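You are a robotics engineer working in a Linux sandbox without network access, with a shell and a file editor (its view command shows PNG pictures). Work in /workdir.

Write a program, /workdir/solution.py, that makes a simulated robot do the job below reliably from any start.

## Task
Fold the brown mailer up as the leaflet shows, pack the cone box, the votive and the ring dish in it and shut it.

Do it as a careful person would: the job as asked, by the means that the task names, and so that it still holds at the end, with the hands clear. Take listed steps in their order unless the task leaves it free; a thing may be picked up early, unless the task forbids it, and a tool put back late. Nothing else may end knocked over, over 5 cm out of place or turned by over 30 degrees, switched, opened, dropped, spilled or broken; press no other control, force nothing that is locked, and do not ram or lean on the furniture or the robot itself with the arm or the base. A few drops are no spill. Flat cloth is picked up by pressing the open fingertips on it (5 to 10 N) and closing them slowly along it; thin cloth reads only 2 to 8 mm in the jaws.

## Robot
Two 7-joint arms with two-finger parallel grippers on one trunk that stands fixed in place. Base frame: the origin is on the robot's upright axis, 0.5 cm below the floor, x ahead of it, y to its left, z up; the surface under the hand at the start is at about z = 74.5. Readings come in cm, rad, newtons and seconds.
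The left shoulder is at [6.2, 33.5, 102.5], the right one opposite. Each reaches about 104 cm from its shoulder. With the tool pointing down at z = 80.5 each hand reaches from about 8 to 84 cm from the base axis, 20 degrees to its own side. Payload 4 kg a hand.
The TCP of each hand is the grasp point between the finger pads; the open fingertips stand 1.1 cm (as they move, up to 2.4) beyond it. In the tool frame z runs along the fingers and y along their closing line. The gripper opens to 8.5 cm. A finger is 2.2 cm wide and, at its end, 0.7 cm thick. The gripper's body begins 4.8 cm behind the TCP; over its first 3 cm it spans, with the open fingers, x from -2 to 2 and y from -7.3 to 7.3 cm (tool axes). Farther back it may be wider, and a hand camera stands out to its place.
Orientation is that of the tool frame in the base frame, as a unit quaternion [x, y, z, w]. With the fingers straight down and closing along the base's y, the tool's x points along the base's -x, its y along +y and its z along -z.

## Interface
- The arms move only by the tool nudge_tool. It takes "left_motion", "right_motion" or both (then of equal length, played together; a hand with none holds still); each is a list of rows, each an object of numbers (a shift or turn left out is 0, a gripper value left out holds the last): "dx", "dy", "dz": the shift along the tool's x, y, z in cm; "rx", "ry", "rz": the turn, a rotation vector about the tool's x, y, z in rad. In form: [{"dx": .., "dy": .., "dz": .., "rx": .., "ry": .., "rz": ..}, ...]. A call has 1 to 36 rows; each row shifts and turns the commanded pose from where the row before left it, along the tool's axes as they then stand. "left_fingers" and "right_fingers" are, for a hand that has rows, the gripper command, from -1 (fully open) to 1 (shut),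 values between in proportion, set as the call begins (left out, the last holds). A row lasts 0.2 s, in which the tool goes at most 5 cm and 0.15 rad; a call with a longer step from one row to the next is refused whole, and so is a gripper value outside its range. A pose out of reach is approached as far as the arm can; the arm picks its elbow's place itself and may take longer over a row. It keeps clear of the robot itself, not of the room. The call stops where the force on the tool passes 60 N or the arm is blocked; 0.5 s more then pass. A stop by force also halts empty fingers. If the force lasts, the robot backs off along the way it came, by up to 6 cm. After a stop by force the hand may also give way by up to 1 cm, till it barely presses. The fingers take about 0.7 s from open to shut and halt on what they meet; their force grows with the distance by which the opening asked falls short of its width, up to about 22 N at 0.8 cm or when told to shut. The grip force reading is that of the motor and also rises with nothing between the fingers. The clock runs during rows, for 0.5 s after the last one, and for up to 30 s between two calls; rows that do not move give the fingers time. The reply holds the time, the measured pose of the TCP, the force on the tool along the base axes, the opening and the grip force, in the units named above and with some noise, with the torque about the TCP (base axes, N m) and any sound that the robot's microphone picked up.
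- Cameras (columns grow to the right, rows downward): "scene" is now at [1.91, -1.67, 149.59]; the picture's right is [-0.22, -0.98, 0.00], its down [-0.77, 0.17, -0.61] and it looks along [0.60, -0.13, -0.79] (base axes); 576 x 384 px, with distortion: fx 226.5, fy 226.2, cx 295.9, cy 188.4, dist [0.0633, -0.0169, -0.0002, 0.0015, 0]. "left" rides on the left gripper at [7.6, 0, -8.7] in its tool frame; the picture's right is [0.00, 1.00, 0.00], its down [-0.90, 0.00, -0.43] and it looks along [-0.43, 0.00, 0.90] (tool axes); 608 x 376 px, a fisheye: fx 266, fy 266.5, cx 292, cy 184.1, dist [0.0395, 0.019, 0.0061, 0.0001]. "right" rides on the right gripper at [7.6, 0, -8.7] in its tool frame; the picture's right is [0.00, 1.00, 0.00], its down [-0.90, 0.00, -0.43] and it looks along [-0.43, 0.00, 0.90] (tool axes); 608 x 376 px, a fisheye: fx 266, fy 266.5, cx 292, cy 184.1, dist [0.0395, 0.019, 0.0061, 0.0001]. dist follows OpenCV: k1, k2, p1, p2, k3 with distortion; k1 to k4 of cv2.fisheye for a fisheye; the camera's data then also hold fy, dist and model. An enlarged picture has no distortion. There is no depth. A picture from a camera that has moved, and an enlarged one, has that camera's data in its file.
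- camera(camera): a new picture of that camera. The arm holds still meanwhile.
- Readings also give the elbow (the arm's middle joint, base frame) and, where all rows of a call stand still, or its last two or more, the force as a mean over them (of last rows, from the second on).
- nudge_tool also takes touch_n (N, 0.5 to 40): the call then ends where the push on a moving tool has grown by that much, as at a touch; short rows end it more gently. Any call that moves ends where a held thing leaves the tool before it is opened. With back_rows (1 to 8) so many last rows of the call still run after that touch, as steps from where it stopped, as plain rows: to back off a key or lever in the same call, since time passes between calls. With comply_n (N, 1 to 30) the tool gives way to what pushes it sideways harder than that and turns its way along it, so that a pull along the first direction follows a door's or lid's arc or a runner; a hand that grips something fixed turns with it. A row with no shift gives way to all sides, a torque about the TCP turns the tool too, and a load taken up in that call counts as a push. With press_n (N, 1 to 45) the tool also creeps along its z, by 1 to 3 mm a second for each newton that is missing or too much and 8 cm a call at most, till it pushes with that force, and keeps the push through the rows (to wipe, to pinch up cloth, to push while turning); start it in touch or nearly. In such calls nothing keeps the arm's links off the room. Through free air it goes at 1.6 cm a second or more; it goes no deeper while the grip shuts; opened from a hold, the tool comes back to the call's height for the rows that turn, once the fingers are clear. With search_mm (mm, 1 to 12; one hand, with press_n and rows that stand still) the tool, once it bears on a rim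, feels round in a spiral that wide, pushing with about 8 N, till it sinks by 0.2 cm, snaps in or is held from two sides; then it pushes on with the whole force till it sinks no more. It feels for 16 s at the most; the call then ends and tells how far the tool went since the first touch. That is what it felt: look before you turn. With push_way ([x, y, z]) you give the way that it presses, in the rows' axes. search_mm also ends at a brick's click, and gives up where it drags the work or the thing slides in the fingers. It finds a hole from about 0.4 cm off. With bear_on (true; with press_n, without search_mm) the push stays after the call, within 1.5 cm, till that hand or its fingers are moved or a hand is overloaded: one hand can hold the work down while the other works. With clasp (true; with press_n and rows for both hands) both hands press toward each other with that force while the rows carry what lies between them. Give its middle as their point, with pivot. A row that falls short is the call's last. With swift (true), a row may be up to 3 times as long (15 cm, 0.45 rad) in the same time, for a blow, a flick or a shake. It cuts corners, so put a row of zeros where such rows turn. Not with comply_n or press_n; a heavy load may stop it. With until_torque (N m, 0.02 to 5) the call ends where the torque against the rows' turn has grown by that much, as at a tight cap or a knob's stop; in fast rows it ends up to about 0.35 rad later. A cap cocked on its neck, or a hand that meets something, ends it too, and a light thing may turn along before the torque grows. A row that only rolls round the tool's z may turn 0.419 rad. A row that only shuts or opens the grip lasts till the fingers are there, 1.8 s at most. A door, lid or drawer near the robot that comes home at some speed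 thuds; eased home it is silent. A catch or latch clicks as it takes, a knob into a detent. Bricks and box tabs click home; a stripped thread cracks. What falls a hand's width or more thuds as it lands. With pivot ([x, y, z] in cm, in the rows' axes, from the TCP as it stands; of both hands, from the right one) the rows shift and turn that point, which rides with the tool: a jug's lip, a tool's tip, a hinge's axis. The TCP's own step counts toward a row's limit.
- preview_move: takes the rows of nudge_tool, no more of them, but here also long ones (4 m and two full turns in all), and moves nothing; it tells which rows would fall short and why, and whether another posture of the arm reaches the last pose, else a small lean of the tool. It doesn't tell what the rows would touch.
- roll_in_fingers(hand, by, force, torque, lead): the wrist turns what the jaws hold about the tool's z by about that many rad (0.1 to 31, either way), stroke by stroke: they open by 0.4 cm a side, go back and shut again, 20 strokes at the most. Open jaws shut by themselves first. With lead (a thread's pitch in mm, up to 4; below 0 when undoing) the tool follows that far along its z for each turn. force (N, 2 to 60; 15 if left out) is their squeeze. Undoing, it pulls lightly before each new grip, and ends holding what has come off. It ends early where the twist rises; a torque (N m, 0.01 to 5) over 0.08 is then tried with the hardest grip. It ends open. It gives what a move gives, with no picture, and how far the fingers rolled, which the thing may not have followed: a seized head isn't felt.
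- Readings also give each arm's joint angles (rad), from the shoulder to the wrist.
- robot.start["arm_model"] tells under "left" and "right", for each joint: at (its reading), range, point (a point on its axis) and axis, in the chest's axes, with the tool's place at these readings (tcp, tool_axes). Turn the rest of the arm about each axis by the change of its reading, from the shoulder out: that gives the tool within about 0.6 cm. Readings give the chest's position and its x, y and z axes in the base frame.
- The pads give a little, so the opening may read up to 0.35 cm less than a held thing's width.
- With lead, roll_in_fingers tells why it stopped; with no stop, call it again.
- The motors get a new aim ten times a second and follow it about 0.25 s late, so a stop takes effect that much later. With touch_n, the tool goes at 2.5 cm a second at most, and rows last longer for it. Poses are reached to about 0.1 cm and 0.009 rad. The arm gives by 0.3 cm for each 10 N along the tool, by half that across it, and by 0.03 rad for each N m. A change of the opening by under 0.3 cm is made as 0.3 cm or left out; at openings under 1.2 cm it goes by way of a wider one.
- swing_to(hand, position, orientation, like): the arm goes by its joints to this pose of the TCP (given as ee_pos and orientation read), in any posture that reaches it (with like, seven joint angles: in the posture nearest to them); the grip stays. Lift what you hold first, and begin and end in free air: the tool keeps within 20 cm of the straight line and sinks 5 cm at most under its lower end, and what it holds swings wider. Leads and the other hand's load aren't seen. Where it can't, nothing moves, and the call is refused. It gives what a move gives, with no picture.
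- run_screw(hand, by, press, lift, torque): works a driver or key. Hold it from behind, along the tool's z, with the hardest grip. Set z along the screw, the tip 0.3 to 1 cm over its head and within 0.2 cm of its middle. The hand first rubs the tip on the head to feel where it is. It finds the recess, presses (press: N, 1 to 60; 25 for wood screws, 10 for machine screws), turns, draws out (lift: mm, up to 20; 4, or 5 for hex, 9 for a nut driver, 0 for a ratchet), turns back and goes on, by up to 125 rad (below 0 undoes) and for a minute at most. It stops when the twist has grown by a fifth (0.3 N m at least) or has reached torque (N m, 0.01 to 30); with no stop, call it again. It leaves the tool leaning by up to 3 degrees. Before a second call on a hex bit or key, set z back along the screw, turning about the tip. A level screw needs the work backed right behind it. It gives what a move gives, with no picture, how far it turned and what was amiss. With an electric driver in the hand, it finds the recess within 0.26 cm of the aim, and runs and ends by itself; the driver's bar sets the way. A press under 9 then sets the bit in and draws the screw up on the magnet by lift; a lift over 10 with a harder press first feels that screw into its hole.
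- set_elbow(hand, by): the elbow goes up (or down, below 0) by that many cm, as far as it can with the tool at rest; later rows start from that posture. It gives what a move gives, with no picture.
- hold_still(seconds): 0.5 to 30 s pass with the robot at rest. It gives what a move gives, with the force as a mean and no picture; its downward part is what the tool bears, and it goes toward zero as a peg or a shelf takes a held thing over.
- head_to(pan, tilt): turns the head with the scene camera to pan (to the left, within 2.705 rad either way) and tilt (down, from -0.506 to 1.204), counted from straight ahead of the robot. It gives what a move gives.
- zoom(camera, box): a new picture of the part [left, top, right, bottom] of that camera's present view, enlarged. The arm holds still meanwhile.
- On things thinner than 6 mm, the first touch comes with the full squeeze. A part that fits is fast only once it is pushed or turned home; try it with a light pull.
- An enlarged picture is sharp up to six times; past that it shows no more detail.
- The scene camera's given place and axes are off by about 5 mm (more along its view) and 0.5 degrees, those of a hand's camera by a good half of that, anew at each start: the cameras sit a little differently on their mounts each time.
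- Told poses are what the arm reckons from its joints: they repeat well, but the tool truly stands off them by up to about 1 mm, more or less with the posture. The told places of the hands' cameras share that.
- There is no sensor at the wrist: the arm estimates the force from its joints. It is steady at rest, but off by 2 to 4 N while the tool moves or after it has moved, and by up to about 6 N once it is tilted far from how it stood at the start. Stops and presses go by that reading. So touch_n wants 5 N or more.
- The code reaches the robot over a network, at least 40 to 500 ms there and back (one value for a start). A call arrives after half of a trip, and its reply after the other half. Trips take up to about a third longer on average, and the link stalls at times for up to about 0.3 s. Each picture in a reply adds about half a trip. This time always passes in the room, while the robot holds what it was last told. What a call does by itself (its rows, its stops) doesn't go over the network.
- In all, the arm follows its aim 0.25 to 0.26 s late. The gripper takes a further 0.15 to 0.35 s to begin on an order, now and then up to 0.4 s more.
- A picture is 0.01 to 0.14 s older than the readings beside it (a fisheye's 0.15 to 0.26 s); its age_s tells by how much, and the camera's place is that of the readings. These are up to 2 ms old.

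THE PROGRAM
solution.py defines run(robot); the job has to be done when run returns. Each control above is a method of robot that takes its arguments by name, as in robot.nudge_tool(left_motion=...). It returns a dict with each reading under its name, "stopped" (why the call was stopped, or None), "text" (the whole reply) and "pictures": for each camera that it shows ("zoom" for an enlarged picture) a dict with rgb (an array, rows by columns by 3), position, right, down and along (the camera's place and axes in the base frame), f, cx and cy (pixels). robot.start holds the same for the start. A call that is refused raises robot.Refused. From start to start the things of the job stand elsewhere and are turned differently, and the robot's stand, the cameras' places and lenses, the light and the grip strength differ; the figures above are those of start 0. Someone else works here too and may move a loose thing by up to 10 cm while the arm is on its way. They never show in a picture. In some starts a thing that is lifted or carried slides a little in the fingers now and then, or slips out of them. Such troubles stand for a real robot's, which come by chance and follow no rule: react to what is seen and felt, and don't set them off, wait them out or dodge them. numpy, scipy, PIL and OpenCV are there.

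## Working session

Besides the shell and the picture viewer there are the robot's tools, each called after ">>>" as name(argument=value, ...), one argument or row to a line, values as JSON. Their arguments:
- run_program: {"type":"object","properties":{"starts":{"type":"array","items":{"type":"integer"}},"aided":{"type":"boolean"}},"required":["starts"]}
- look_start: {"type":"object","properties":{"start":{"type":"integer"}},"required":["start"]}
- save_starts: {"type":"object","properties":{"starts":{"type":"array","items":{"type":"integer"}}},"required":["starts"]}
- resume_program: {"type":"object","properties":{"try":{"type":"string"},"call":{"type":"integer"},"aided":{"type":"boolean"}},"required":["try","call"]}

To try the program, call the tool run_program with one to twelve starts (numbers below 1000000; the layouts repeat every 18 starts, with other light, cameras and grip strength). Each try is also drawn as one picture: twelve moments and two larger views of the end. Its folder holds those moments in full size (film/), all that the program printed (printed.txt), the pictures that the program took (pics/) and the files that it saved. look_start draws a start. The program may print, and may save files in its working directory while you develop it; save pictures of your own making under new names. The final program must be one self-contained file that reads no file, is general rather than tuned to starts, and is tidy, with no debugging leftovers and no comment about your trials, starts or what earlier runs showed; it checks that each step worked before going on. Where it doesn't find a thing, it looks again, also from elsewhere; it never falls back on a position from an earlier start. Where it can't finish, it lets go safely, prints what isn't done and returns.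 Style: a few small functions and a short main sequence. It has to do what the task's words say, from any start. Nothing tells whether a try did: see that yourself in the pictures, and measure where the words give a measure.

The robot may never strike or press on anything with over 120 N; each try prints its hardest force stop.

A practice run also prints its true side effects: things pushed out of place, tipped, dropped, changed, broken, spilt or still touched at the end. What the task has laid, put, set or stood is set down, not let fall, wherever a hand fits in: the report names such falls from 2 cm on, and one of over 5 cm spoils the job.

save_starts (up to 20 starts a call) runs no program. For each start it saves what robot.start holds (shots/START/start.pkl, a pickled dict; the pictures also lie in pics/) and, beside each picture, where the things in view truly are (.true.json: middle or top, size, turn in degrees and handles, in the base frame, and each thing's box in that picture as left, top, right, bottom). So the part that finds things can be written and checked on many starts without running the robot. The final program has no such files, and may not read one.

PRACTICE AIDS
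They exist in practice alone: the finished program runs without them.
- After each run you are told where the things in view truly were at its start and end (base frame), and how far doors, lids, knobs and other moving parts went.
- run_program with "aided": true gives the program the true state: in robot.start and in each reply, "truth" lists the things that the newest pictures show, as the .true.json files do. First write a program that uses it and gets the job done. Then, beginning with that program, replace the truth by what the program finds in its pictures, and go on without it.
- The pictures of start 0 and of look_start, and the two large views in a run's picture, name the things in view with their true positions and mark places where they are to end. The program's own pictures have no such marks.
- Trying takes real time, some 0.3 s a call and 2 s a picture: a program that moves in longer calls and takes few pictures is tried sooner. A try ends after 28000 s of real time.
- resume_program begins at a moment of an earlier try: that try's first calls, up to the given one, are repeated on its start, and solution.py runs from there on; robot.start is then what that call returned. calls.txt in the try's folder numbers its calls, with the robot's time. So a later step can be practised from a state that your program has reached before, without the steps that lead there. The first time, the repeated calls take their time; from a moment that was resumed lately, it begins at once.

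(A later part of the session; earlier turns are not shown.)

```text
truly, at the end (base frame, cm): brown mailer middle [53.6, -3.5, 74.6], turned -85.0 degrees; cone box middle [42.7, -48.0, 75.4], turned -47.0 degrees; brown mailer inside top [54.0, -3.5, 74.7], turned -85.0 degrees; votive middle [74.3, -0.1, 75.5], turned 149.0 degrees; ring dish middle [58.8, -47.3, 75.3], turned 133.0 degrees; brown mailer left lid wing middle [58.9, 7.7, 86.8], turned to 0.0 degrees (shut 90.0, open 0.0); brown mailer tuck flap middle [59.9, -3.0, 95.4], turned to 0.0 degrees (shut 90.0, open 0.0); brown mailer left wall top middle [52.8, 5.7, 80.7], turned to 89.0 degrees (shut 90.0, open 0.0); drain pin middle [54.7, 16.5, 77.2], turned -96.0 degrees; brown mailer right lid wing middle [60.7, -13.7, 86.8], turned to 0.0 degrees (shut 90.0, open 0.0); brown mailer lid middle [59.8, -3.0, 86.7], turned to 0.1 degrees (shut 90.0, open 0.0); drain pin middle [59.4, 16.0, 77.2], turned -96.0 degrees; planter core middle [50.3, 24.5, 76.6], turned 84.0 degrees; brown mailer right wall top middle [54.4, -12.7, 80.7], turned to 84.0 degrees (shut 90.0, open 0.0); brown mailer right outer wall middle [54.4, -13.1, 77.7], turned to 89.6 degrees (shut 90.0, open 0.0); planter core middle [58.2, 23.7, 76.6], turned 84.0 degrees
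truly, parts that move: brown mailer right lid wing turns from 90 (shut) to 0 (open) degrees: 0 at the start, 0 to 0 on the way, 0 at the end; brown mailer right back ear turns from 90 (shut) to 0 (open) degrees: 0 at the start, 0 to 155.6 on the way, 89.5 at the end; brown mailer right inner wall turns from 90 (shut) to 0 (open) degrees: 0 at the start, 0 to 119.3 on the way, 95.3 at the end; brown mailer front wall turns from 90 (shut) to 0 (open) degrees: 0 at the start, 0 to 136.6 on the way, 89 at the end; brown mailer left front ear turns from 90 (shut) to 0 (open) degrees: -0 at the start, -4.1 to 147.9 on the way, 89.5 at the end; brown mailer right wall top turns from 90 (shut) to 0 (open) degrees: 0 at the start, 0 to 88.2 on the way, 84 at the end; brown mailer right outer wall turns from 90 (shut) to 0 (open) degrees: 0 at the start, 0 to 90.4 on the way, 89.6 at the end; brown mailer lid turns from 90 (shut) to 0 (open) degrees: -0 at the start, -0 to 0.1 on the way, 0.1 at the end
Not done: packing the goods, shutting the lid (the right hand was stopped: stopped in row 3 (right hand): the arm was blocked (upper arm on something outside); the commanded pose is now the measured one).

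start 58: the program ran to its end; ended at 306 s after 120 calls; force stops 1, the hardest at 60 N; side effects: none; picture: runs/082_start58/film.png
truly, at the start (base frame, cm): brown mailer middle [45.5, -16.1, 73.6], turned -107.0 degrees; cone box middle [51.3, -48.5, 74.4], turned -43.0 degrees; brown mailer inside top [45.9, -16.2, 73.7], turned -107.0 degrees; votive middle [70.4, -2.8, 74.5], turned -164.0 degrees; ring dish middle [64.6, -42.7, 74.3], turned 109.0 degrees; brown mailer left front ear middle [40.4, -2.0, 73.6], turned to -0.0 degrees (shut 90.0, open 0.0); brown mailer left outer wall middle [49.3, -4.0, 73.6], turned to 0.0 degrees (shut 90.0, open 0.0); brown mailer front wall middle [36.8, -13.4, 73.6], turned to 0.0 degrees (shut 90.0, open 0.0); brown mailer left wall top middle [50.3, -0.8, 73.6], turned to 0.0 degrees (shut 90.0, open 0.0); drain pin middle [49.3, 11.2, 76.2], turned -101.0 degrees; brown mailer left inner wall middle [51.3, 2.4, 73.6], turned to 0.0 degrees (shut 90.0, open 0.0); drain pin middle [54.0, 10.3, 76.2], turned -101.0 degrees; pin block middle [54.0, 10.3, 74.5], turned -101.0 degrees; planter core middle [45.6, 19.6, 75.6], turned 79.0 degrees; drain pin middle [58.7, 9.4, 76.2], turned -101.0 degrees; brown mailer left back ear middle [57.8, -7.3, 73.6], turned to 0.0 degrees (shut 90.0, open 0.0)
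truly, at the end (base frame, cm): brown mailer middle [46.5, -16.1, 73.6], turned -108.0 degrees; cone box middle [51.3, -48.5, 74.4], turned -43.0 degrees; brown mailer inside top [46.9, -16.3, 73.7], turned -108.0 degrees; votive middle [70.4, -2.8, 74.5], turned -164.0 degrees; ring dish middle [64.6, -42.7, 74.3], turned 109.0 degrees; drain pin middle [54.0, 10.3, 76.2], turned -101.0 degrees; drain pin middle [49.3, 11.3, 76.2], turned -101.0 degrees; drain pin middle [58.7, 9.4, 76.2], turned -101.0 degrees; pin block middle [54.0, 10.3, 74.5], turned -101.0 degrees; brown mailer left inner wall middle [52.4, 2.3, 73.6], turned to -0.0 degrees (shut 90.0, open 0.0); brown mailer left back ear middle [58.0, -10.1, 76.3], turned to 91.3 degrees (shut 90.0, open 0.0); brown mailer back wall middle [55.3, -18.9, 73.6], turned to 0.0 degrees (shut 90.0, open 0.0); planter core middle [53.4, 18.0, 75.6], turned 79.0 degrees; brown mailer left wall top middle [51.4, -0.8, 73.6], turned to -0.0 degrees (shut 90.0, open 0.0); brown mailer front wall middle [40.2, -14.1, 76.6], turned to 80.4 degrees (shut 90.0, open 0.0); brown mailer left front ear middle [45.6, -6.0, 76.9], turned to 86.7 degrees (shut 90.0, open 0.0)
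truly, parts that move: brown mailer left front ear turns from 90 (shut) to 0 (open) degrees: -0 at the start, -6.7 to 149.1 on the way, 86.7 at the end; brown mailer left outer wall turns from 90 (shut) to 0 (open) degrees: 0 at the start, 0 to 0.1 on the way, 0 at the end; brown mailer front wall turns from 90 (shut) to 0 (open) degrees: 0 at the start, 0 to 138 on the way, 80.4 at the end; brown mailer left wall top turns from 90 (shut) to 0 (open) degrees: 0 at the start, 0 to 0 on the way, -0 at the end; brown mailer left inner wall turns from 90 (shut) to 0 (open) degrees: 0 at the start, 0 to 0 on the way, -0 at the end; brown mailer left back ear turns from 90 (shut) to 0 (open) degrees: 0 at the start, 0 to 155.8 on the way, 91.3 at the end; brown mailer right inner wall turns from 90 (shut) to 0 (open) degrees: 0 at the start, 0 to 0 on the way, -0 at the end; brown mailer right wall top turns from 90 (shut) to 0 (open) degrees: 0 at the start, 0 to 0 on the way, -0 at the end
Not done: folding the mailer, packing the goods, shutting the lid (the left hand was stopped: stopped in row 4 (left hand): the force on the tool passed its limit at 60 N (the readings are from after the stop); the commanded pose is now the measured one).

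start 59: the program ran to its end; ended at 1300 s after 555 calls; force stops 0; side effects: none; picture: runs/082_start59/film.png
truly, at the start (base frame, cm): brown mailer middle [45.1, -9.6, 74.7], turned -103.0 degrees; cone box middle [41.7, -38.2, 75.6], turned -147.0 degrees; brown mailer inside top [45.5, -9.7, 74.9], turned -103.0 degrees; votive middle [73.7, 4.0, 75.7], turned 145.0 degrees; ring dish middle [71.6, -35.8, 75.5], turned 98.0 degrees; drain pin middle [55.6, 20.9, 77.4], turned -90.0 degrees; drain pin middle [50.8, 20.9, 77.4], turned -90.0 degrees; brown mailer left inner wall middle [49.4, 9.3, 74.7], turned to 0.0 degrees (shut 90.0, open 0.0); brown mailer left wall top middle [48.6, 6.1, 74.7], turned to 0.0 degrees (shut 90.0, open 0.0); drain pin middle [46.0, 20.9, 77.4], turned -90.0 degrees; brown mailer right back ear middle [51.3, -23.3, 74.7], turned to 0.0 degrees (shut 90.0, open 0.0); pin block middle [50.8, 20.9, 75.7], turned -90.0 degrees; brown mailer right inner wall middle [40.8, -28.4, 74.7], turned to 0.0 degrees (shut 90.0, open 0.0); brown mailer left outer wall middle [47.9, 2.8, 74.7], turned to 0.0 degrees (shut 90.0, open 0.0); brown mailer left back ear middle [56.6, 0.1, 74.7], turned to 0.0 degrees (shut 90.0, open 0.0); brown mailer right lid wing middle [60.6, -24.1, 74.7], turned to 0.0 degrees (shut 90.0, open 0.0)
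truly, at the end (base frame, cm): brown mailer left wall top middle [53.1, 4.1, 80.8], turned to 93.3 degrees (shut 90.0, open 0.0); brown mailer left lid wing middle [53.2, 3.2, 78.3], turned to 92.6 degrees (shut 90.0, open 0.0); brown mailer left outer wall middle [53.0, 4.4, 77.8], turned to 89.6 degrees (shut 90.0, open 0.0); brown mailer left inner wall middle [53.2, 3.7, 77.8], turned to 86.1 degrees (shut 90.0, open 0.0); brown mailer lid middle [54.6, -5.1, 80.6], turned to 91.0 degrees (shut 90.0, open 0.0); drain pin middle [50.8, 20.9, 77.4], turned -90.0 degrees; brown mailer front wall middle [48.5, -6.0, 77.8], turned to 89.1 degrees (shut 90.0, open 0.0); brown mailer tuck flap middle [48.8, -6.0, 77.7], turned to 88.6 degrees (shut 90.0, open 0.0); drain pin middle [46.0, 20.9, 77.4], turned -90.0 degrees; drain pin middle [55.6, 20.9, 77.4], turned -90.0 degrees; pin block middle [50.8, 20.9, 75.7], turned -90.0 degrees; brown mailer back wall middle [60.6, -4.1, 77.8], turned to 91.2 degrees (shut 90.0, open 0.0); brown mailer right wall top middle [56.1, -14.2, 80.8], turned to 88.6 degrees (shut 90.0, open 0.0); planter core middle [48.8, 28.4, 76.8], turned 90.0 degrees; brown mailer right lid wing middle [55.9, -13.2, 78.3], turned to 94.2 degrees (shut 90.0, open 0.0); thumb nut middle [65.3, 21.4, 75.5], turned 90.0 degrees
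truly, parts that move: brown mailer left inner wall turns from 90 (shut) to 0 (open) degrees: 0 at the start, 0 to 124.6 on the way, 86.1 at the end; brown mailer left wall top turns from 90 (shut) to 0 (open) degrees: 0 at the start, 0 to 94.7 on the way, 93.3 at the end; brown mailer right back ear turns from 90 (shut) to 0 (open) degrees: 0 at the start, 0 to 155.9 on the way, 89.5 at the end; brown mailer right inner wall turns from 90 (shut) to 0 (open) degrees: 0 at the start, 0 to 119.4 on the way, 90.7 at the end; brown mailer left outer wall turns from 90 (shut) to 0 (open) degrees: 0 at the start, 0 to 90.5 on the way, 89.6 at the end; brown mailer left back ear turns from 90 (shut) to 0 (open) degrees: 0 at the start, 0 to 156.8 on the way, 89.5 at the end; brown mailer right lid wing turns from 90 (shut) to 0 (open) degrees: 0 at the start, -0.1 to 160.6 on the way, 94.2 at the end; brown mailer left front ear turns from 90 (shut) to 0 (open) degrees: -0 at the start, -4.7 to 145.7 on the way, 89.5 at the end
The mailer is folded, packed and shut.

start 63: the program ran to its end; ended at 1440 s after 574 calls; force stops 0; side effects: none; picture: runs/082_start63/film.png
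truly, at the start (base frame, cm): brown mailer middle [43.4, -7.1, 74.4], turned -122.0 degrees; cone box middle [41.3, -32.3, 75.3], turned -119.0 degrees; brown mailer inside top [43.8, -7.3, 74.6], turned -122.0 degrees; votive middle [67.3, 8.1, 75.4], turned -25.0 degrees; ring dish middle [73.6, -31.7, 75.2], turned -14.0 degrees; brown mailer right lid wing middle [53.3, -25.9, 74.4], turned to 0.0 degrees (shut 90.0, open 0.0); drain pin middle [53.6, 23.9, 77.1], turned -88.0 degrees; drain pin middle [48.8, 23.7, 77.1], turned -88.0 degrees; brown mailer left inner wall middle [53.8, 9.3, 74.4], turned to 0.0 degrees (shut 90.0, open 0.0); brown mailer left wall top middle [52.0, 6.5, 74.4], turned to 0.0 degrees (shut 90.0, open 0.0); drain pin middle [44.0, 23.5, 77.1], turned -88.0 degrees; brown mailer right back ear middle [44.7, -22.1, 74.4], turned to 0.0 degrees (shut 90.0, open 0.0); brown mailer left outer wall middle [50.2, 3.6, 74.4], turned to 0.0 degrees (shut 90.0, open 0.0); pin block middle [48.8, 23.7, 75.4], turned -88.0 degrees; brown mailer left front ear middle [42.1, 7.9, 74.4], turned to -0.0 degrees (shut 90.0, open 0.0); thumb nut middle [63.3, 24.7, 75.2], turned 92.0 degrees
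truly, at the end (base frame, cm): brown mailer left wall top middle [53.7, 3.2, 80.5], turned to 93.1 degrees (shut 90.0, open 0.0); brown mailer left lid wing middle [53.8, 2.3, 78.0], turned to 91.0 degrees (shut 90.0, open 0.0); brown mailer left outer wall middle [53.7, 3.5, 77.5], turned to 89.6 degrees (shut 90.0, open 0.0); brown mailer left inner wall middle [53.7, 2.8, 77.5], turned to 86.2 degrees (shut 90.0, open 0.0); brown mailer lid middle [54.5, -6.1, 80.3], turned to 91.0 degrees (shut 90.0, open 0.0); brown mailer front wall middle [48.3, -6.6, 77.4], turned to 89.1 degrees (shut 90.0, open 0.0); brown mailer tuck flap middle [48.6, -6.5, 77.4], turned to 88.6 degrees (shut 90.0, open 0.0); brown mailer back wall middle [60.5, -5.6, 77.5], turned to 91.3 degrees (shut 90.0, open 0.0); drain pin middle [48.8, 23.7, 77.1], turned -88.0 degrees; drain pin middle [53.6, 23.9, 77.1], turned -88.0 degrees; drain pin middle [44.0, 23.5, 77.1], turned -88.0 degrees; pin block middle [48.8, 23.7, 75.4], turned -88.0 degrees; brown mailer right wall top middle [55.2, -15.3, 80.5], turned to 87.5 degrees (shut 90.0, open 0.0); brown mailer right lid wing middle [55.1, -14.4, 78.0], turned to 92.3 degrees (shut 90.0, open 0.0); brown mailer right inner wall middle [55.2, -14.9, 77.5], turned to 91.8 degrees (shut 90.0, open 0.0); thumb nut middle [63.3, 24.7, 75.2], turned 92.0 degrees
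truly, parts that move: brown mailer right lid wing turns from 90 (shut) to 0 (open) degrees: 0 at the start, -3.4 to 157.4 on the way, 92.3 at the end; brown mailer left inner wall turns from 90 (shut) to 0 (open) degrees: 0 at the start, 0 to 108.5 on the way, 86.2 at the end; brown mailer left wall top turns from 90 (shut) to 0 (open) degrees: 0 at the start, -0.1 to 97.6 on the way, 93.1 at the end; brown mailer right back ear turns from 90 (shut) to 0 (open) degrees: 0 at the start, 0 to 157.6 on the way, 89.5 at the end; brown mailer left outer wall turns from 90 (shut) to 0 (open) degrees: 0 at the start, 0 to 90.4 on the way, 89.6 at the end; brown mailer left front ear turns from 90 (shut) to 0 (open) degrees: -0 at the start, -4.1 to 147.8 on the way, 89.5 at the end; brown mailer left back ear turns from 90 (shut) to 0 (open) degrees: 0 at the start, 0 to 155.2 on the way, 89.5 at the end; brown mailer right inner wall turns from 90 (shut) to 0 (open) degrees: 0 at the start, 0 to 128 on the way, 91.8 at the end
The mailer is folded, packed and shut.

start 67: the program ran to its end; ended at 615 s after 225 calls; force stops 0; side effects: none; picture: runs/082_start67/film.png
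truly, at the start (base frame, cm): brown mailer middle [55.6, 1.9, 74.8], turned -97.0 degrees; cone box middle [63.1, -28.3, 75.6], turned 76.0 degrees; brown mailer inside top [55.9, 1.9, 74.9], turned -97.0 degrees; votive middle [72.9, 19.2, 75.7], turned 92.0 degrees; ring dish middle [72.1, -23.5, 75.5], turned 87.0 degrees; brown mailer right inner wall middle [53.0, -17.3, 74.8], turned to 0.0 degrees (shut 90.0, open 0.0); brown mailer right wall top middle [53.5, -14.0, 74.8], turned to 0.0 degrees (shut 90.0, open 0.0); brown mailer left front ear middle [48.1, 15.0, 74.8], turned to -0.0 degrees (shut 90.0, open 0.0); brown mailer right outer wall middle [53.9, -10.6, 74.8], turned to 0.0 degrees (shut 90.0, open 0.0); drain pin middle [46.3, 32.4, 77.4], turned -76.0 degrees; brown mailer right front ear middle [45.0, -8.8, 74.8], turned to -0.0 degrees (shut 90.0, open 0.0); drain pin middle [51.0, 33.6, 77.4], turned -76.0 degrees; brown mailer right back ear middle [63.0, -11.1, 74.8], turned to 0.0 degrees (shut 90.0, open 0.0); brown mailer left outer wall middle [57.2, 14.5, 74.8], turned to 0.0 degrees (shut 90.0, open 0.0); brown mailer left wall top middle [57.6, 17.8, 74.8], turned to 0.0 degrees (shut 90.0, open 0.0); brown mailer front wall middle [46.5, 3.1, 74.8], turned to 0.0 degrees (shut 90.0, open 0.0)
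truly, at the end (base frame, cm): brown mailer middle [52.5, -3.4, 74.8], turned -89.0 degrees; cone box middle [63.1, -28.3, 75.6], turned 76.0 degrees; brown mailer inside top [52.9, -3.4, 74.9], turned -89.0 degrees; votive middle [72.9, 19.2, 75.7], turned 92.0 degrees; ring dish middle [72.1, -23.5, 75.5], turned 87.0 degrees; brown mailer right inner wall middle [52.6, -18.8, 82.4], turned to 23.0 degrees (shut 90.0, open 0.0); brown mailer left inner wall middle [52.3, 12.6, 81.8], turned to 26.2 degrees (shut 90.0, open 0.0); brown mailer left lid wing middle [67.2, 7.5, 83.3], turned to 0.0 degrees (shut 90.0, open 0.0); brown mailer left back ear middle [58.7, 5.8, 78.8], turned to 91.7 degrees (shut 90.0, open 0.0); brown mailer right wall top middle [52.6, -17.5, 79.4], turned to 1.3 degrees (shut 90.0, open 0.0); brown mailer tuck flap middle [73.5, -3.1, 89.2], turned to 0.0 degrees (shut 90.0, open 0.0); brown mailer lid middle [67.3, -3.2, 83.2], turned to 0.1 degrees (shut 90.0, open 0.0); brown mailer left wall top middle [52.3, 11.2, 78.9], turned to 1.0 degrees (shut 90.0, open 0.0); brown mailer left front ear middle [48.3, 6.0, 78.1], turned to 86.3 degrees (shut 90.0, open 0.0); brown mailer left outer wall middle [52.3, 8.5, 76.7], turned to 39.3 degrees (shut 90.0, open 0.0); brown mailer right front ear middle [48.6, -12.8, 78.1], turned to 86.8 degrees (shut 90.0, open 0.0)
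truly, parts that move: brown mailer right inner wall turns from 90 (shut) to 0 (open) degrees: 0 at the start, 0 to 46.2 on the way, 23 at the end; brown mailer right wall top turns from 90 (shut) to 0 (open) degrees: 0 at the start, 0 to 13.9 on the way, 1.3 at the end; brown mailer left front ear turns from 90 (shut) to 0 (open) degrees: -0 at the start, -2.8 to 149.5 on the way, 86.3 at the end; brown mailer right outer wall turns from 90 (shut) to 0 (open) degrees: 0 at the start, 0 to 84.4 on the way, 45.9 at the end; brown mailer right front ear turns from 90 (shut) to 0 (open) degrees: -0 at the start, -2.8 to 148.6 on the way, 86.8 at the end; brown mailer right back ear turns from 90 (shut) to 0 (open) degrees: 0 at the start, 0 to 155.4 on the way, 89.4 at the end; brown mailer left outer wall turns from 90 (shut) to 0 (open) degrees: 0 at the start, 0 to 84.1 on the way, 39.3 at the end; brown mailer left wall top turns from 90 (shut) to 0 (open) degrees: 0 at the start, 0 to 10 on the way, 1 at the end
Not done: folding the mailer, packing the goods, shutting the lid (the right arm has no room for its next move).

start 69: the program ran to its end; ended at 1315 s after 544 calls; force stops 0; side effects: none; picture: runs/082_start69/film.png
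truly, at the start (base frame, cm): brown mailer middle [51.7, -11.8, 74.5], turned -74.0 degrees; cone box middle [54.5, -42.1, 75.4], turned 21.0 degrees; brown mailer inside top [52.1, -11.7, 74.7], turned -74.0 degrees; votive middle [72.7, 12.3, 75.5], turned 80.0 degrees; ring dish middle [71.7, -36.3, 75.3], turned -153.0 degrees; brown mailer left inner wall middle [46.4, 6.9, 74.5], turned to 0.0 degrees (shut 90.0, open 0.0); brown mailer left wall top middle [47.3, 3.7, 74.5], turned to 0.0 degrees (shut 90.0, open 0.0); brown mailer left outer wall middle [48.2, 0.4, 74.5], turned to 0.0 degrees (shut 90.0, open 0.0); brown mailer right front ear middle [46.2, -25.8, 74.5], turned to -0.0 degrees (shut 90.0, open 0.0); drain pin middle [56.8, 21.0, 77.2], turned -91.0 degrees; brown mailer left front ear middle [39.7, -2.7, 74.5], turned to -0.0 degrees (shut 90.0, open 0.0); brown mailer left back ear middle [57.1, 2.2, 74.5], turned to 0.0 degrees (shut 90.0, open 0.0); brown mailer right wall top middle [56.1, -27.2, 74.5], turned to 0.0 degrees (shut 90.0, open 0.0); brown mailer right inner wall middle [57.0, -30.4, 74.5], turned to 0.0 degrees (shut 90.0, open 0.0); brown mailer right outer wall middle [55.2, -23.9, 74.5], turned to 0.0 degrees (shut 90.0, open 0.0); drain pin middle [61.6, 20.9, 77.2], turned -91.0 degrees
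truly, at the end (base frame, cm): brown mailer left wall top middle [52.4, 5.4, 80.7], turned to 89.8 degrees (shut 90.0, open 0.0); brown mailer left lid wing middle [52.5, 4.5, 78.2], turned to 91.9 degrees (shut 90.0, open 0.0); brown mailer left outer wall middle [52.4, 5.7, 77.6], turned to 89.5 degrees (shut 90.0, open 0.0); brown mailer left inner wall middle [52.4, 5.0, 77.7], turned to 89.6 degrees (shut 90.0, open 0.0); brown mailer lid middle [53.3, -3.8, 80.4], turned to 90.9 degrees (shut 90.0, open 0.0); brown mailer front wall middle [47.1, -4.4, 77.6], turned to 89.1 degrees (shut 90.0, open 0.0); brown mailer tuck flap middle [47.4, -4.4, 77.5], turned to 88.6 degrees (shut 90.0, open 0.0); drain pin middle [56.8, 21.0, 77.2], turned -91.0 degrees; brown mailer back wall middle [59.3, -3.3, 77.6], turned to 91.3 degrees (shut 90.0, open 0.0); drain pin middle [61.6, 20.9, 77.2], turned -91.0 degrees; pin block middle [61.6, 20.9, 75.5], turned -91.0 degrees; planter core middle [51.7, 28.6, 76.6], turned 89.0 degrees; brown mailer right wall top middle [54.1, -13.1, 80.7], turned to 90.4 degrees (shut 90.0, open 0.0); drain pin middle [66.4, 20.8, 77.2], turned -91.0 degrees; brown mailer right lid wing middle [54.0, -12.1, 78.2], turned to 93.1 degrees (shut 90.0, open 0.0); brown mailer right inner wall middle [54.0, -12.7, 77.6], turned to 89.0 degrees (shut 90.0, open 0.0)
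truly, parts that move: brown mailer left inner wall turns from 90 (shut) to 0 (open) degrees: 0 at the start, 0 to 123.3 on the way, 89.6 at the end; brown mailer left wall top turns from 90 (shut) to 0 (open) degrees: 0 at the start, 0 to 91.2 on the way, 89.8 at the end; brown mailer left outer wall turns from 90 (shut) to 0 (open) degrees: 0 at the start, 0 to 90.5 on the way, 89.5 at the end; brown mailer right front ear turns from 90 (shut) to 0 (open) degrees: -0 at the start, -3 to 148.8 on the way, 89.5 at the end; brown mailer left front ear turns from 90 (shut) to 0 (open) degrees: -0 at the start, -3 to 147 on the way, 89.5 at the end; brown mailer left back ear turns from 90 (shut) to 0 (open) degrees: 0 at the start, 0 to 157.8 on the way, 89.5 at the end; brown mailer right wall top turns from 90 (shut) to 0 (open) degrees: 0 at the start, 0 to 94.8 on the way, 90.4 at the end; brown mailer right inner wall turns from 90 (shut) to 0 (open) degrees: 0 at the start, 0 to 120.4 on the way, 89 at the end
The mailer is folded, packed and shut.

start 71: the program ran to its end; ended at 147 s after 53 calls; force stops 1, the hardest at 60 N; side effects: none; picture: runs/082_start71/film.png
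truly, at the start (base frame, cm): brown mailer middle [44.2, -16.2, 74.9], turned -119.0 degrees; cone box middle [46.7, -41.9, 75.8], turned -60.0 degrees; brown mailer inside top [44.6, -16.4, 75.1], turned -119.0 degrees; votive middle [71.4, 4.6, 75.9], turned 170.0 degrees; ring dish middle [62.5, -43.3, 75.7], turned 153.0 degrees; brown mailer left front ear middle [42.0, -1.3, 74.9], turned to -0.0 degrees (shut 90.0, open 0.0); brown mailer right inner wall middle [34.9, -33.2, 74.9], turned to 0.0 degrees (shut 90.0, open 0.0); brown mailer right back ear middle [46.4, -31.1, 74.9], turned to 0.0 degrees (shut 90.0, open 0.0); brown mailer right wall top middle [36.5, -30.3, 74.9], turned to 0.0 degrees (shut 90.0, open 0.0); drain pin middle [49.1, 15.0, 77.6], turned -98.0 degrees; brown mailer front wall middle [36.2, -11.8, 74.9], turned to 0.0 degrees (shut 90.0, open 0.0); brown mailer left outer wall middle [50.3, -5.1, 74.9], turned to 0.0 degrees (shut 90.0, open 0.0); brown mailer right lid wing middle [55.1, -34.4, 74.9], turned to 0.0 degrees (shut 90.0, open 0.0); brown mailer left wall top middle [51.9, -2.1, 74.9], turned to 0.0 degrees (shut 90.0, open 0.0); brown mailer right outer wall middle [38.1, -27.3, 74.9], turned to 0.0 degrees (shut 90.0, open 0.0); brown mailer left inner wall middle [53.5, 0.8, 74.9], turned to 0.0 degrees (shut 90.0, open 0.0)
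truly, at the end (base frame, cm): brown mailer middle [45.8, -16.7, 74.9], turned -119.0 degrees; cone box middle [46.7, -41.9, 75.8], turned -60.0 degrees; brown mailer inside top [46.2, -16.9, 75.1], turned -119.0 degrees; votive middle [71.4, 4.6, 75.9], turned 170.0 degrees; ring dish middle [62.5, -43.3, 75.7], turned 153.0 degrees; brown mailer front wall middle [37.8, -12.3, 75.0], turned to 0.9 degrees (shut 90.0, open 0.0); brown mailer back wall middle [53.9, -21.1, 74.9], turned to -0.0 degrees (shut 90.0, open 0.0); brown mailer left front ear middle [43.6, -1.8, 75.0], turned to 0.0 degrees (shut 90.0, open 0.0); brown mailer left back ear middle [59.5, -10.5, 74.9], turned to 0.1 degrees (shut 90.0, open 0.0); brown mailer left outer wall middle [51.9, -5.6, 74.9], turned to 0.1 degrees (shut 90.0, open 0.0); brown mailer right front ear middle [32.1, -22.9, 75.0], turned to 0.0 degrees (shut 90.0, open 0.0); brown mailer right back ear middle [48.0, -31.6, 74.9], turned to 0.1 degrees (shut 90.0, open 0.0); brown mailer lid middle [61.8, -25.5, 74.9], turned to -0.0 degrees (shut 90.0, open 0.0); brown mailer right outer wall middle [39.7, -27.8, 74.9], turned to 0.1 degrees (shut 90.0, open 0.0); brown mailer left wall top middle [53.5, -2.6, 74.9], turned to 0.0 degrees (shut 90.0, open 0.0); brown mailer left lid wing middle [67.0, -16.1, 74.9], turned to 0.0 degrees (shut 90.0, open 0.0)
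truly, parts that move: brown mailer left front ear turns from 90 (shut) to 0 (open) degrees: -0 at the start, -0 to -0 on the way, 0 at the end; brown mailer right inner wall turns from 90 (shut) to 0 (open) degrees: 0 at the start, 0 to 0 on the way, -0 at the end; brown mailer right back ear turns from 90 (shut) to 0 (open) degrees: 0 at the start, 0 to 0.1 on the way, 0.1 at the end; brown mailer right wall top turns from 90 (shut) to 0 (open) degrees: 0 at the start, 0 to 0 on the way, -0 at the end; brown mailer front wall turns from 90 (shut) to 0 (open) degrees: 0 at the start, 0 to 0.9 on the way, 0.9 at the end; brown mailer left outer wall turns from 90 (shut) to 0 (open) degrees: 0 at the start, 0 to 0.1 on the way, 0.1 at the end; brown mailer right lid wing turns from 90 (shut) to 0 (open) degrees: 0 at the start, 0 to 0 on the way, 0 at the end; brown mailer left wall top turns from 90 (shut) to 0 (open) degrees: 0 at the start, 0 to 0 on the way, 0 at the end
Not done: folding the mailer, packing the goods, shutting the lid (the left hand was stopped: stopped in row 10 (right hand): the force on the tool passed its limit at 60 N (the readings are from after the stop); the commanded pose is now the measured one).
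```

```bash
cd /workdir; dev/s | sed 's/ [lr][fb]e=[0-9]*//g; s/ [lr]ow=90//g; s/ M=[^ ;]*//; s/;pick;pick;pick/;p3/'
```

```text
;082_start37; front_wall 1.00; slide by [2.78 17.4]; slide by [-1.56 1.58]; slide by [-0.24 0.02];Trouble: the right hand was stopped: stopped in row 5 (right hand): the arm was blocked; the commanded pose is now the measured one fold/front_ear/reach/rise/move;Trouble: the right hand was stopped: stopped in row 2 (right hand): the arm was blocked (upper arm on something outside); the commanded pose is now the measured one run/withdraw/let_go/rise/move;END fw=74 liw=29 low=32 lwt=1 rlw=0 riw=0 row=0 rwt=0 bw=44 l=0 llw=0 tf=0
082_start38; slide by [10.07 18.39]; slide by [-0.93 1.32]; slide by [0.01 0.18];  CC;  CC; pick;Trouble: the right hand was stopped: stopped in row 2 (right hand): the arm was blocked (upper arm on something outside); the commanded pose is now the measured one run/pack/fetch/put/move;END liw=87 lwt=92 rwt=90 riw=90 bw=90 fw=89 llw=0 l=-1 rlw=0 tf=0 ring=6.7,-32.5,0.9t0
082_start42; slide by [12.04 6.8]; slide by [-0.44 0.28];Trouble: the right hand was stopped: stopped in row 7 (right hand): the force on the tool passed its limit at 100 N (the readings are from after the stop); the commanded pose is now the measured one fold/crease_side/pry/reach/move;END bw=44 fw=79 liw=25 llw=0 low=41 lwt=1 row=0 rwt=0 riw=0 l=0 rlw=0 tf=0 ring=3.0,-27.5,1.0t0 cone=-2.9,-27.3,1.0t0
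082_start46;Trouble: the back wall did not come up run/trial/run/sides/raise_back_wall;END liw=24 low=42 lwt=1-1 riw=0 row=1 rwt=0 bw=30 fw=79 l=-1 llw=0 rlw=0 cone=17.4,-24.2,1.1t0 tf=0
082_start48; slide by [-5.83 1.19]; slide by [-0.72 0.64];  CC;  CC; pick; pick; pick; pick; slide by [-1.42 0.16]; shut_lid -0.99;END liw=87 lwt=93 riw=95 rwt=85 bw=91 fw=89 l=91.0 llw=92 rlw=90 tf=89 ring=2.8,-4.1,1.3t0 voti=2.4,3.9,1.5t0 cone=-2.8,0.1,1.4t0
082_start50; slide by [-8.43 13.01]; slide by [-1.26 1.86]; slide by [-0.08 -0.22];  CC;  CC; pick;Trouble: the right hand was stopped: stopped in row 3 (right hand): the arm was blocked (upper arm on something outside); the commanded pose is now the measured one run/pack/fetch/pick/move;Trouble: the right hand was stopped: stopped in row 2 (right hand): the arm was blocked; the commanded pose is now the measured one run/withdraw/let_go/rise/move;END bw=90 fw=89 l=0 riw=95 rlw=0 rwt=84 tf=0 liw=90 lwt=89 llw=0 cone=8.5,-29.2,1.0t0
082_start58; front_wall 1.00;Trouble: the left hand was stopped: stopped in row 4 (left hand): the force on the tool passed its limit at 60 N (the readings are from after the stop); the commanded pose is now the measured one fold/crease_side/pry/reach/move;END fw=80 liw=0 low=0 lwt=0 riw=0 row=0 rwt=0 bw=0-1 l=0 llw=0 rlw=0
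082_start59; slide by [5.57 7.49]; slide by [-0.64 0.82];  CC;  CC; pick; pick; pick; pick; pick; slide by [-1.25 1.04];END liw=86 lwt=93 riw=91 rlw=94 rwt=89 bw=91 fw=89 l=91.0 llw=93 tf=89 ring=2.4,-4.2,1.3t0 voti=2.4,4.1,1.5t0 cone=-3.1,0.1,1.4t0
082_start63; slide by [6.76 5.8]; slide by [-0.21 -0.24];  CC;  CC; pick; pick; pick; slide by [-0.98 -0.14];END liw=86 lwt=93 rlw=92 riw=92 rwt=88 bw=91 fw=89 l=91.0 llw=91 tf=89 cone=-3.4,0.0,1.4t0 ring=3.1,-4.2,1.3t0 voti=2.9,4.3,1.5t0
082_start67; slide by [-3.55 -6.01]; slide by [0.87 -0.99]; slide by [0.94 -0.47];Trouble: the right arm has no room for its next move run/sides/lock_side/roll_side/reach;END fw=79 low=39 lwt=1 riw=23 row=46 rwt=1 liw=26 bw=45 llw=0 l=0 rlw=-1 tf=0
082_start69; slide by [1.77 8.07]; slide by [-0.77 1.27];  CC;  CC; pick; pick; pick; pick; slide by [-1.4 1.76];END liw=90 lwt=90 riw=89 rwt=90 bw=91 fw=89 l=90.9 llw=92 rlw=93 tf=89 ring=2.7,-4.4,1.3t0 voti=2.8,4.2,1.5t0 cone=-2.9,-0.1,1.4t0
082_start71;Trouble: the left hand was stopped: stopped in row 10 (right hand): the force on the tool passed its limit at 60 N (the readings are from after the stop); the commanded pose is now the measured one flat/fold/fold_front_wall/pry/move;END fw=1 liw=0 low=0 lwt=0 riw=0 rlw=0 row=0 rwt=0 bw=0 l=0 llw=0;
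```

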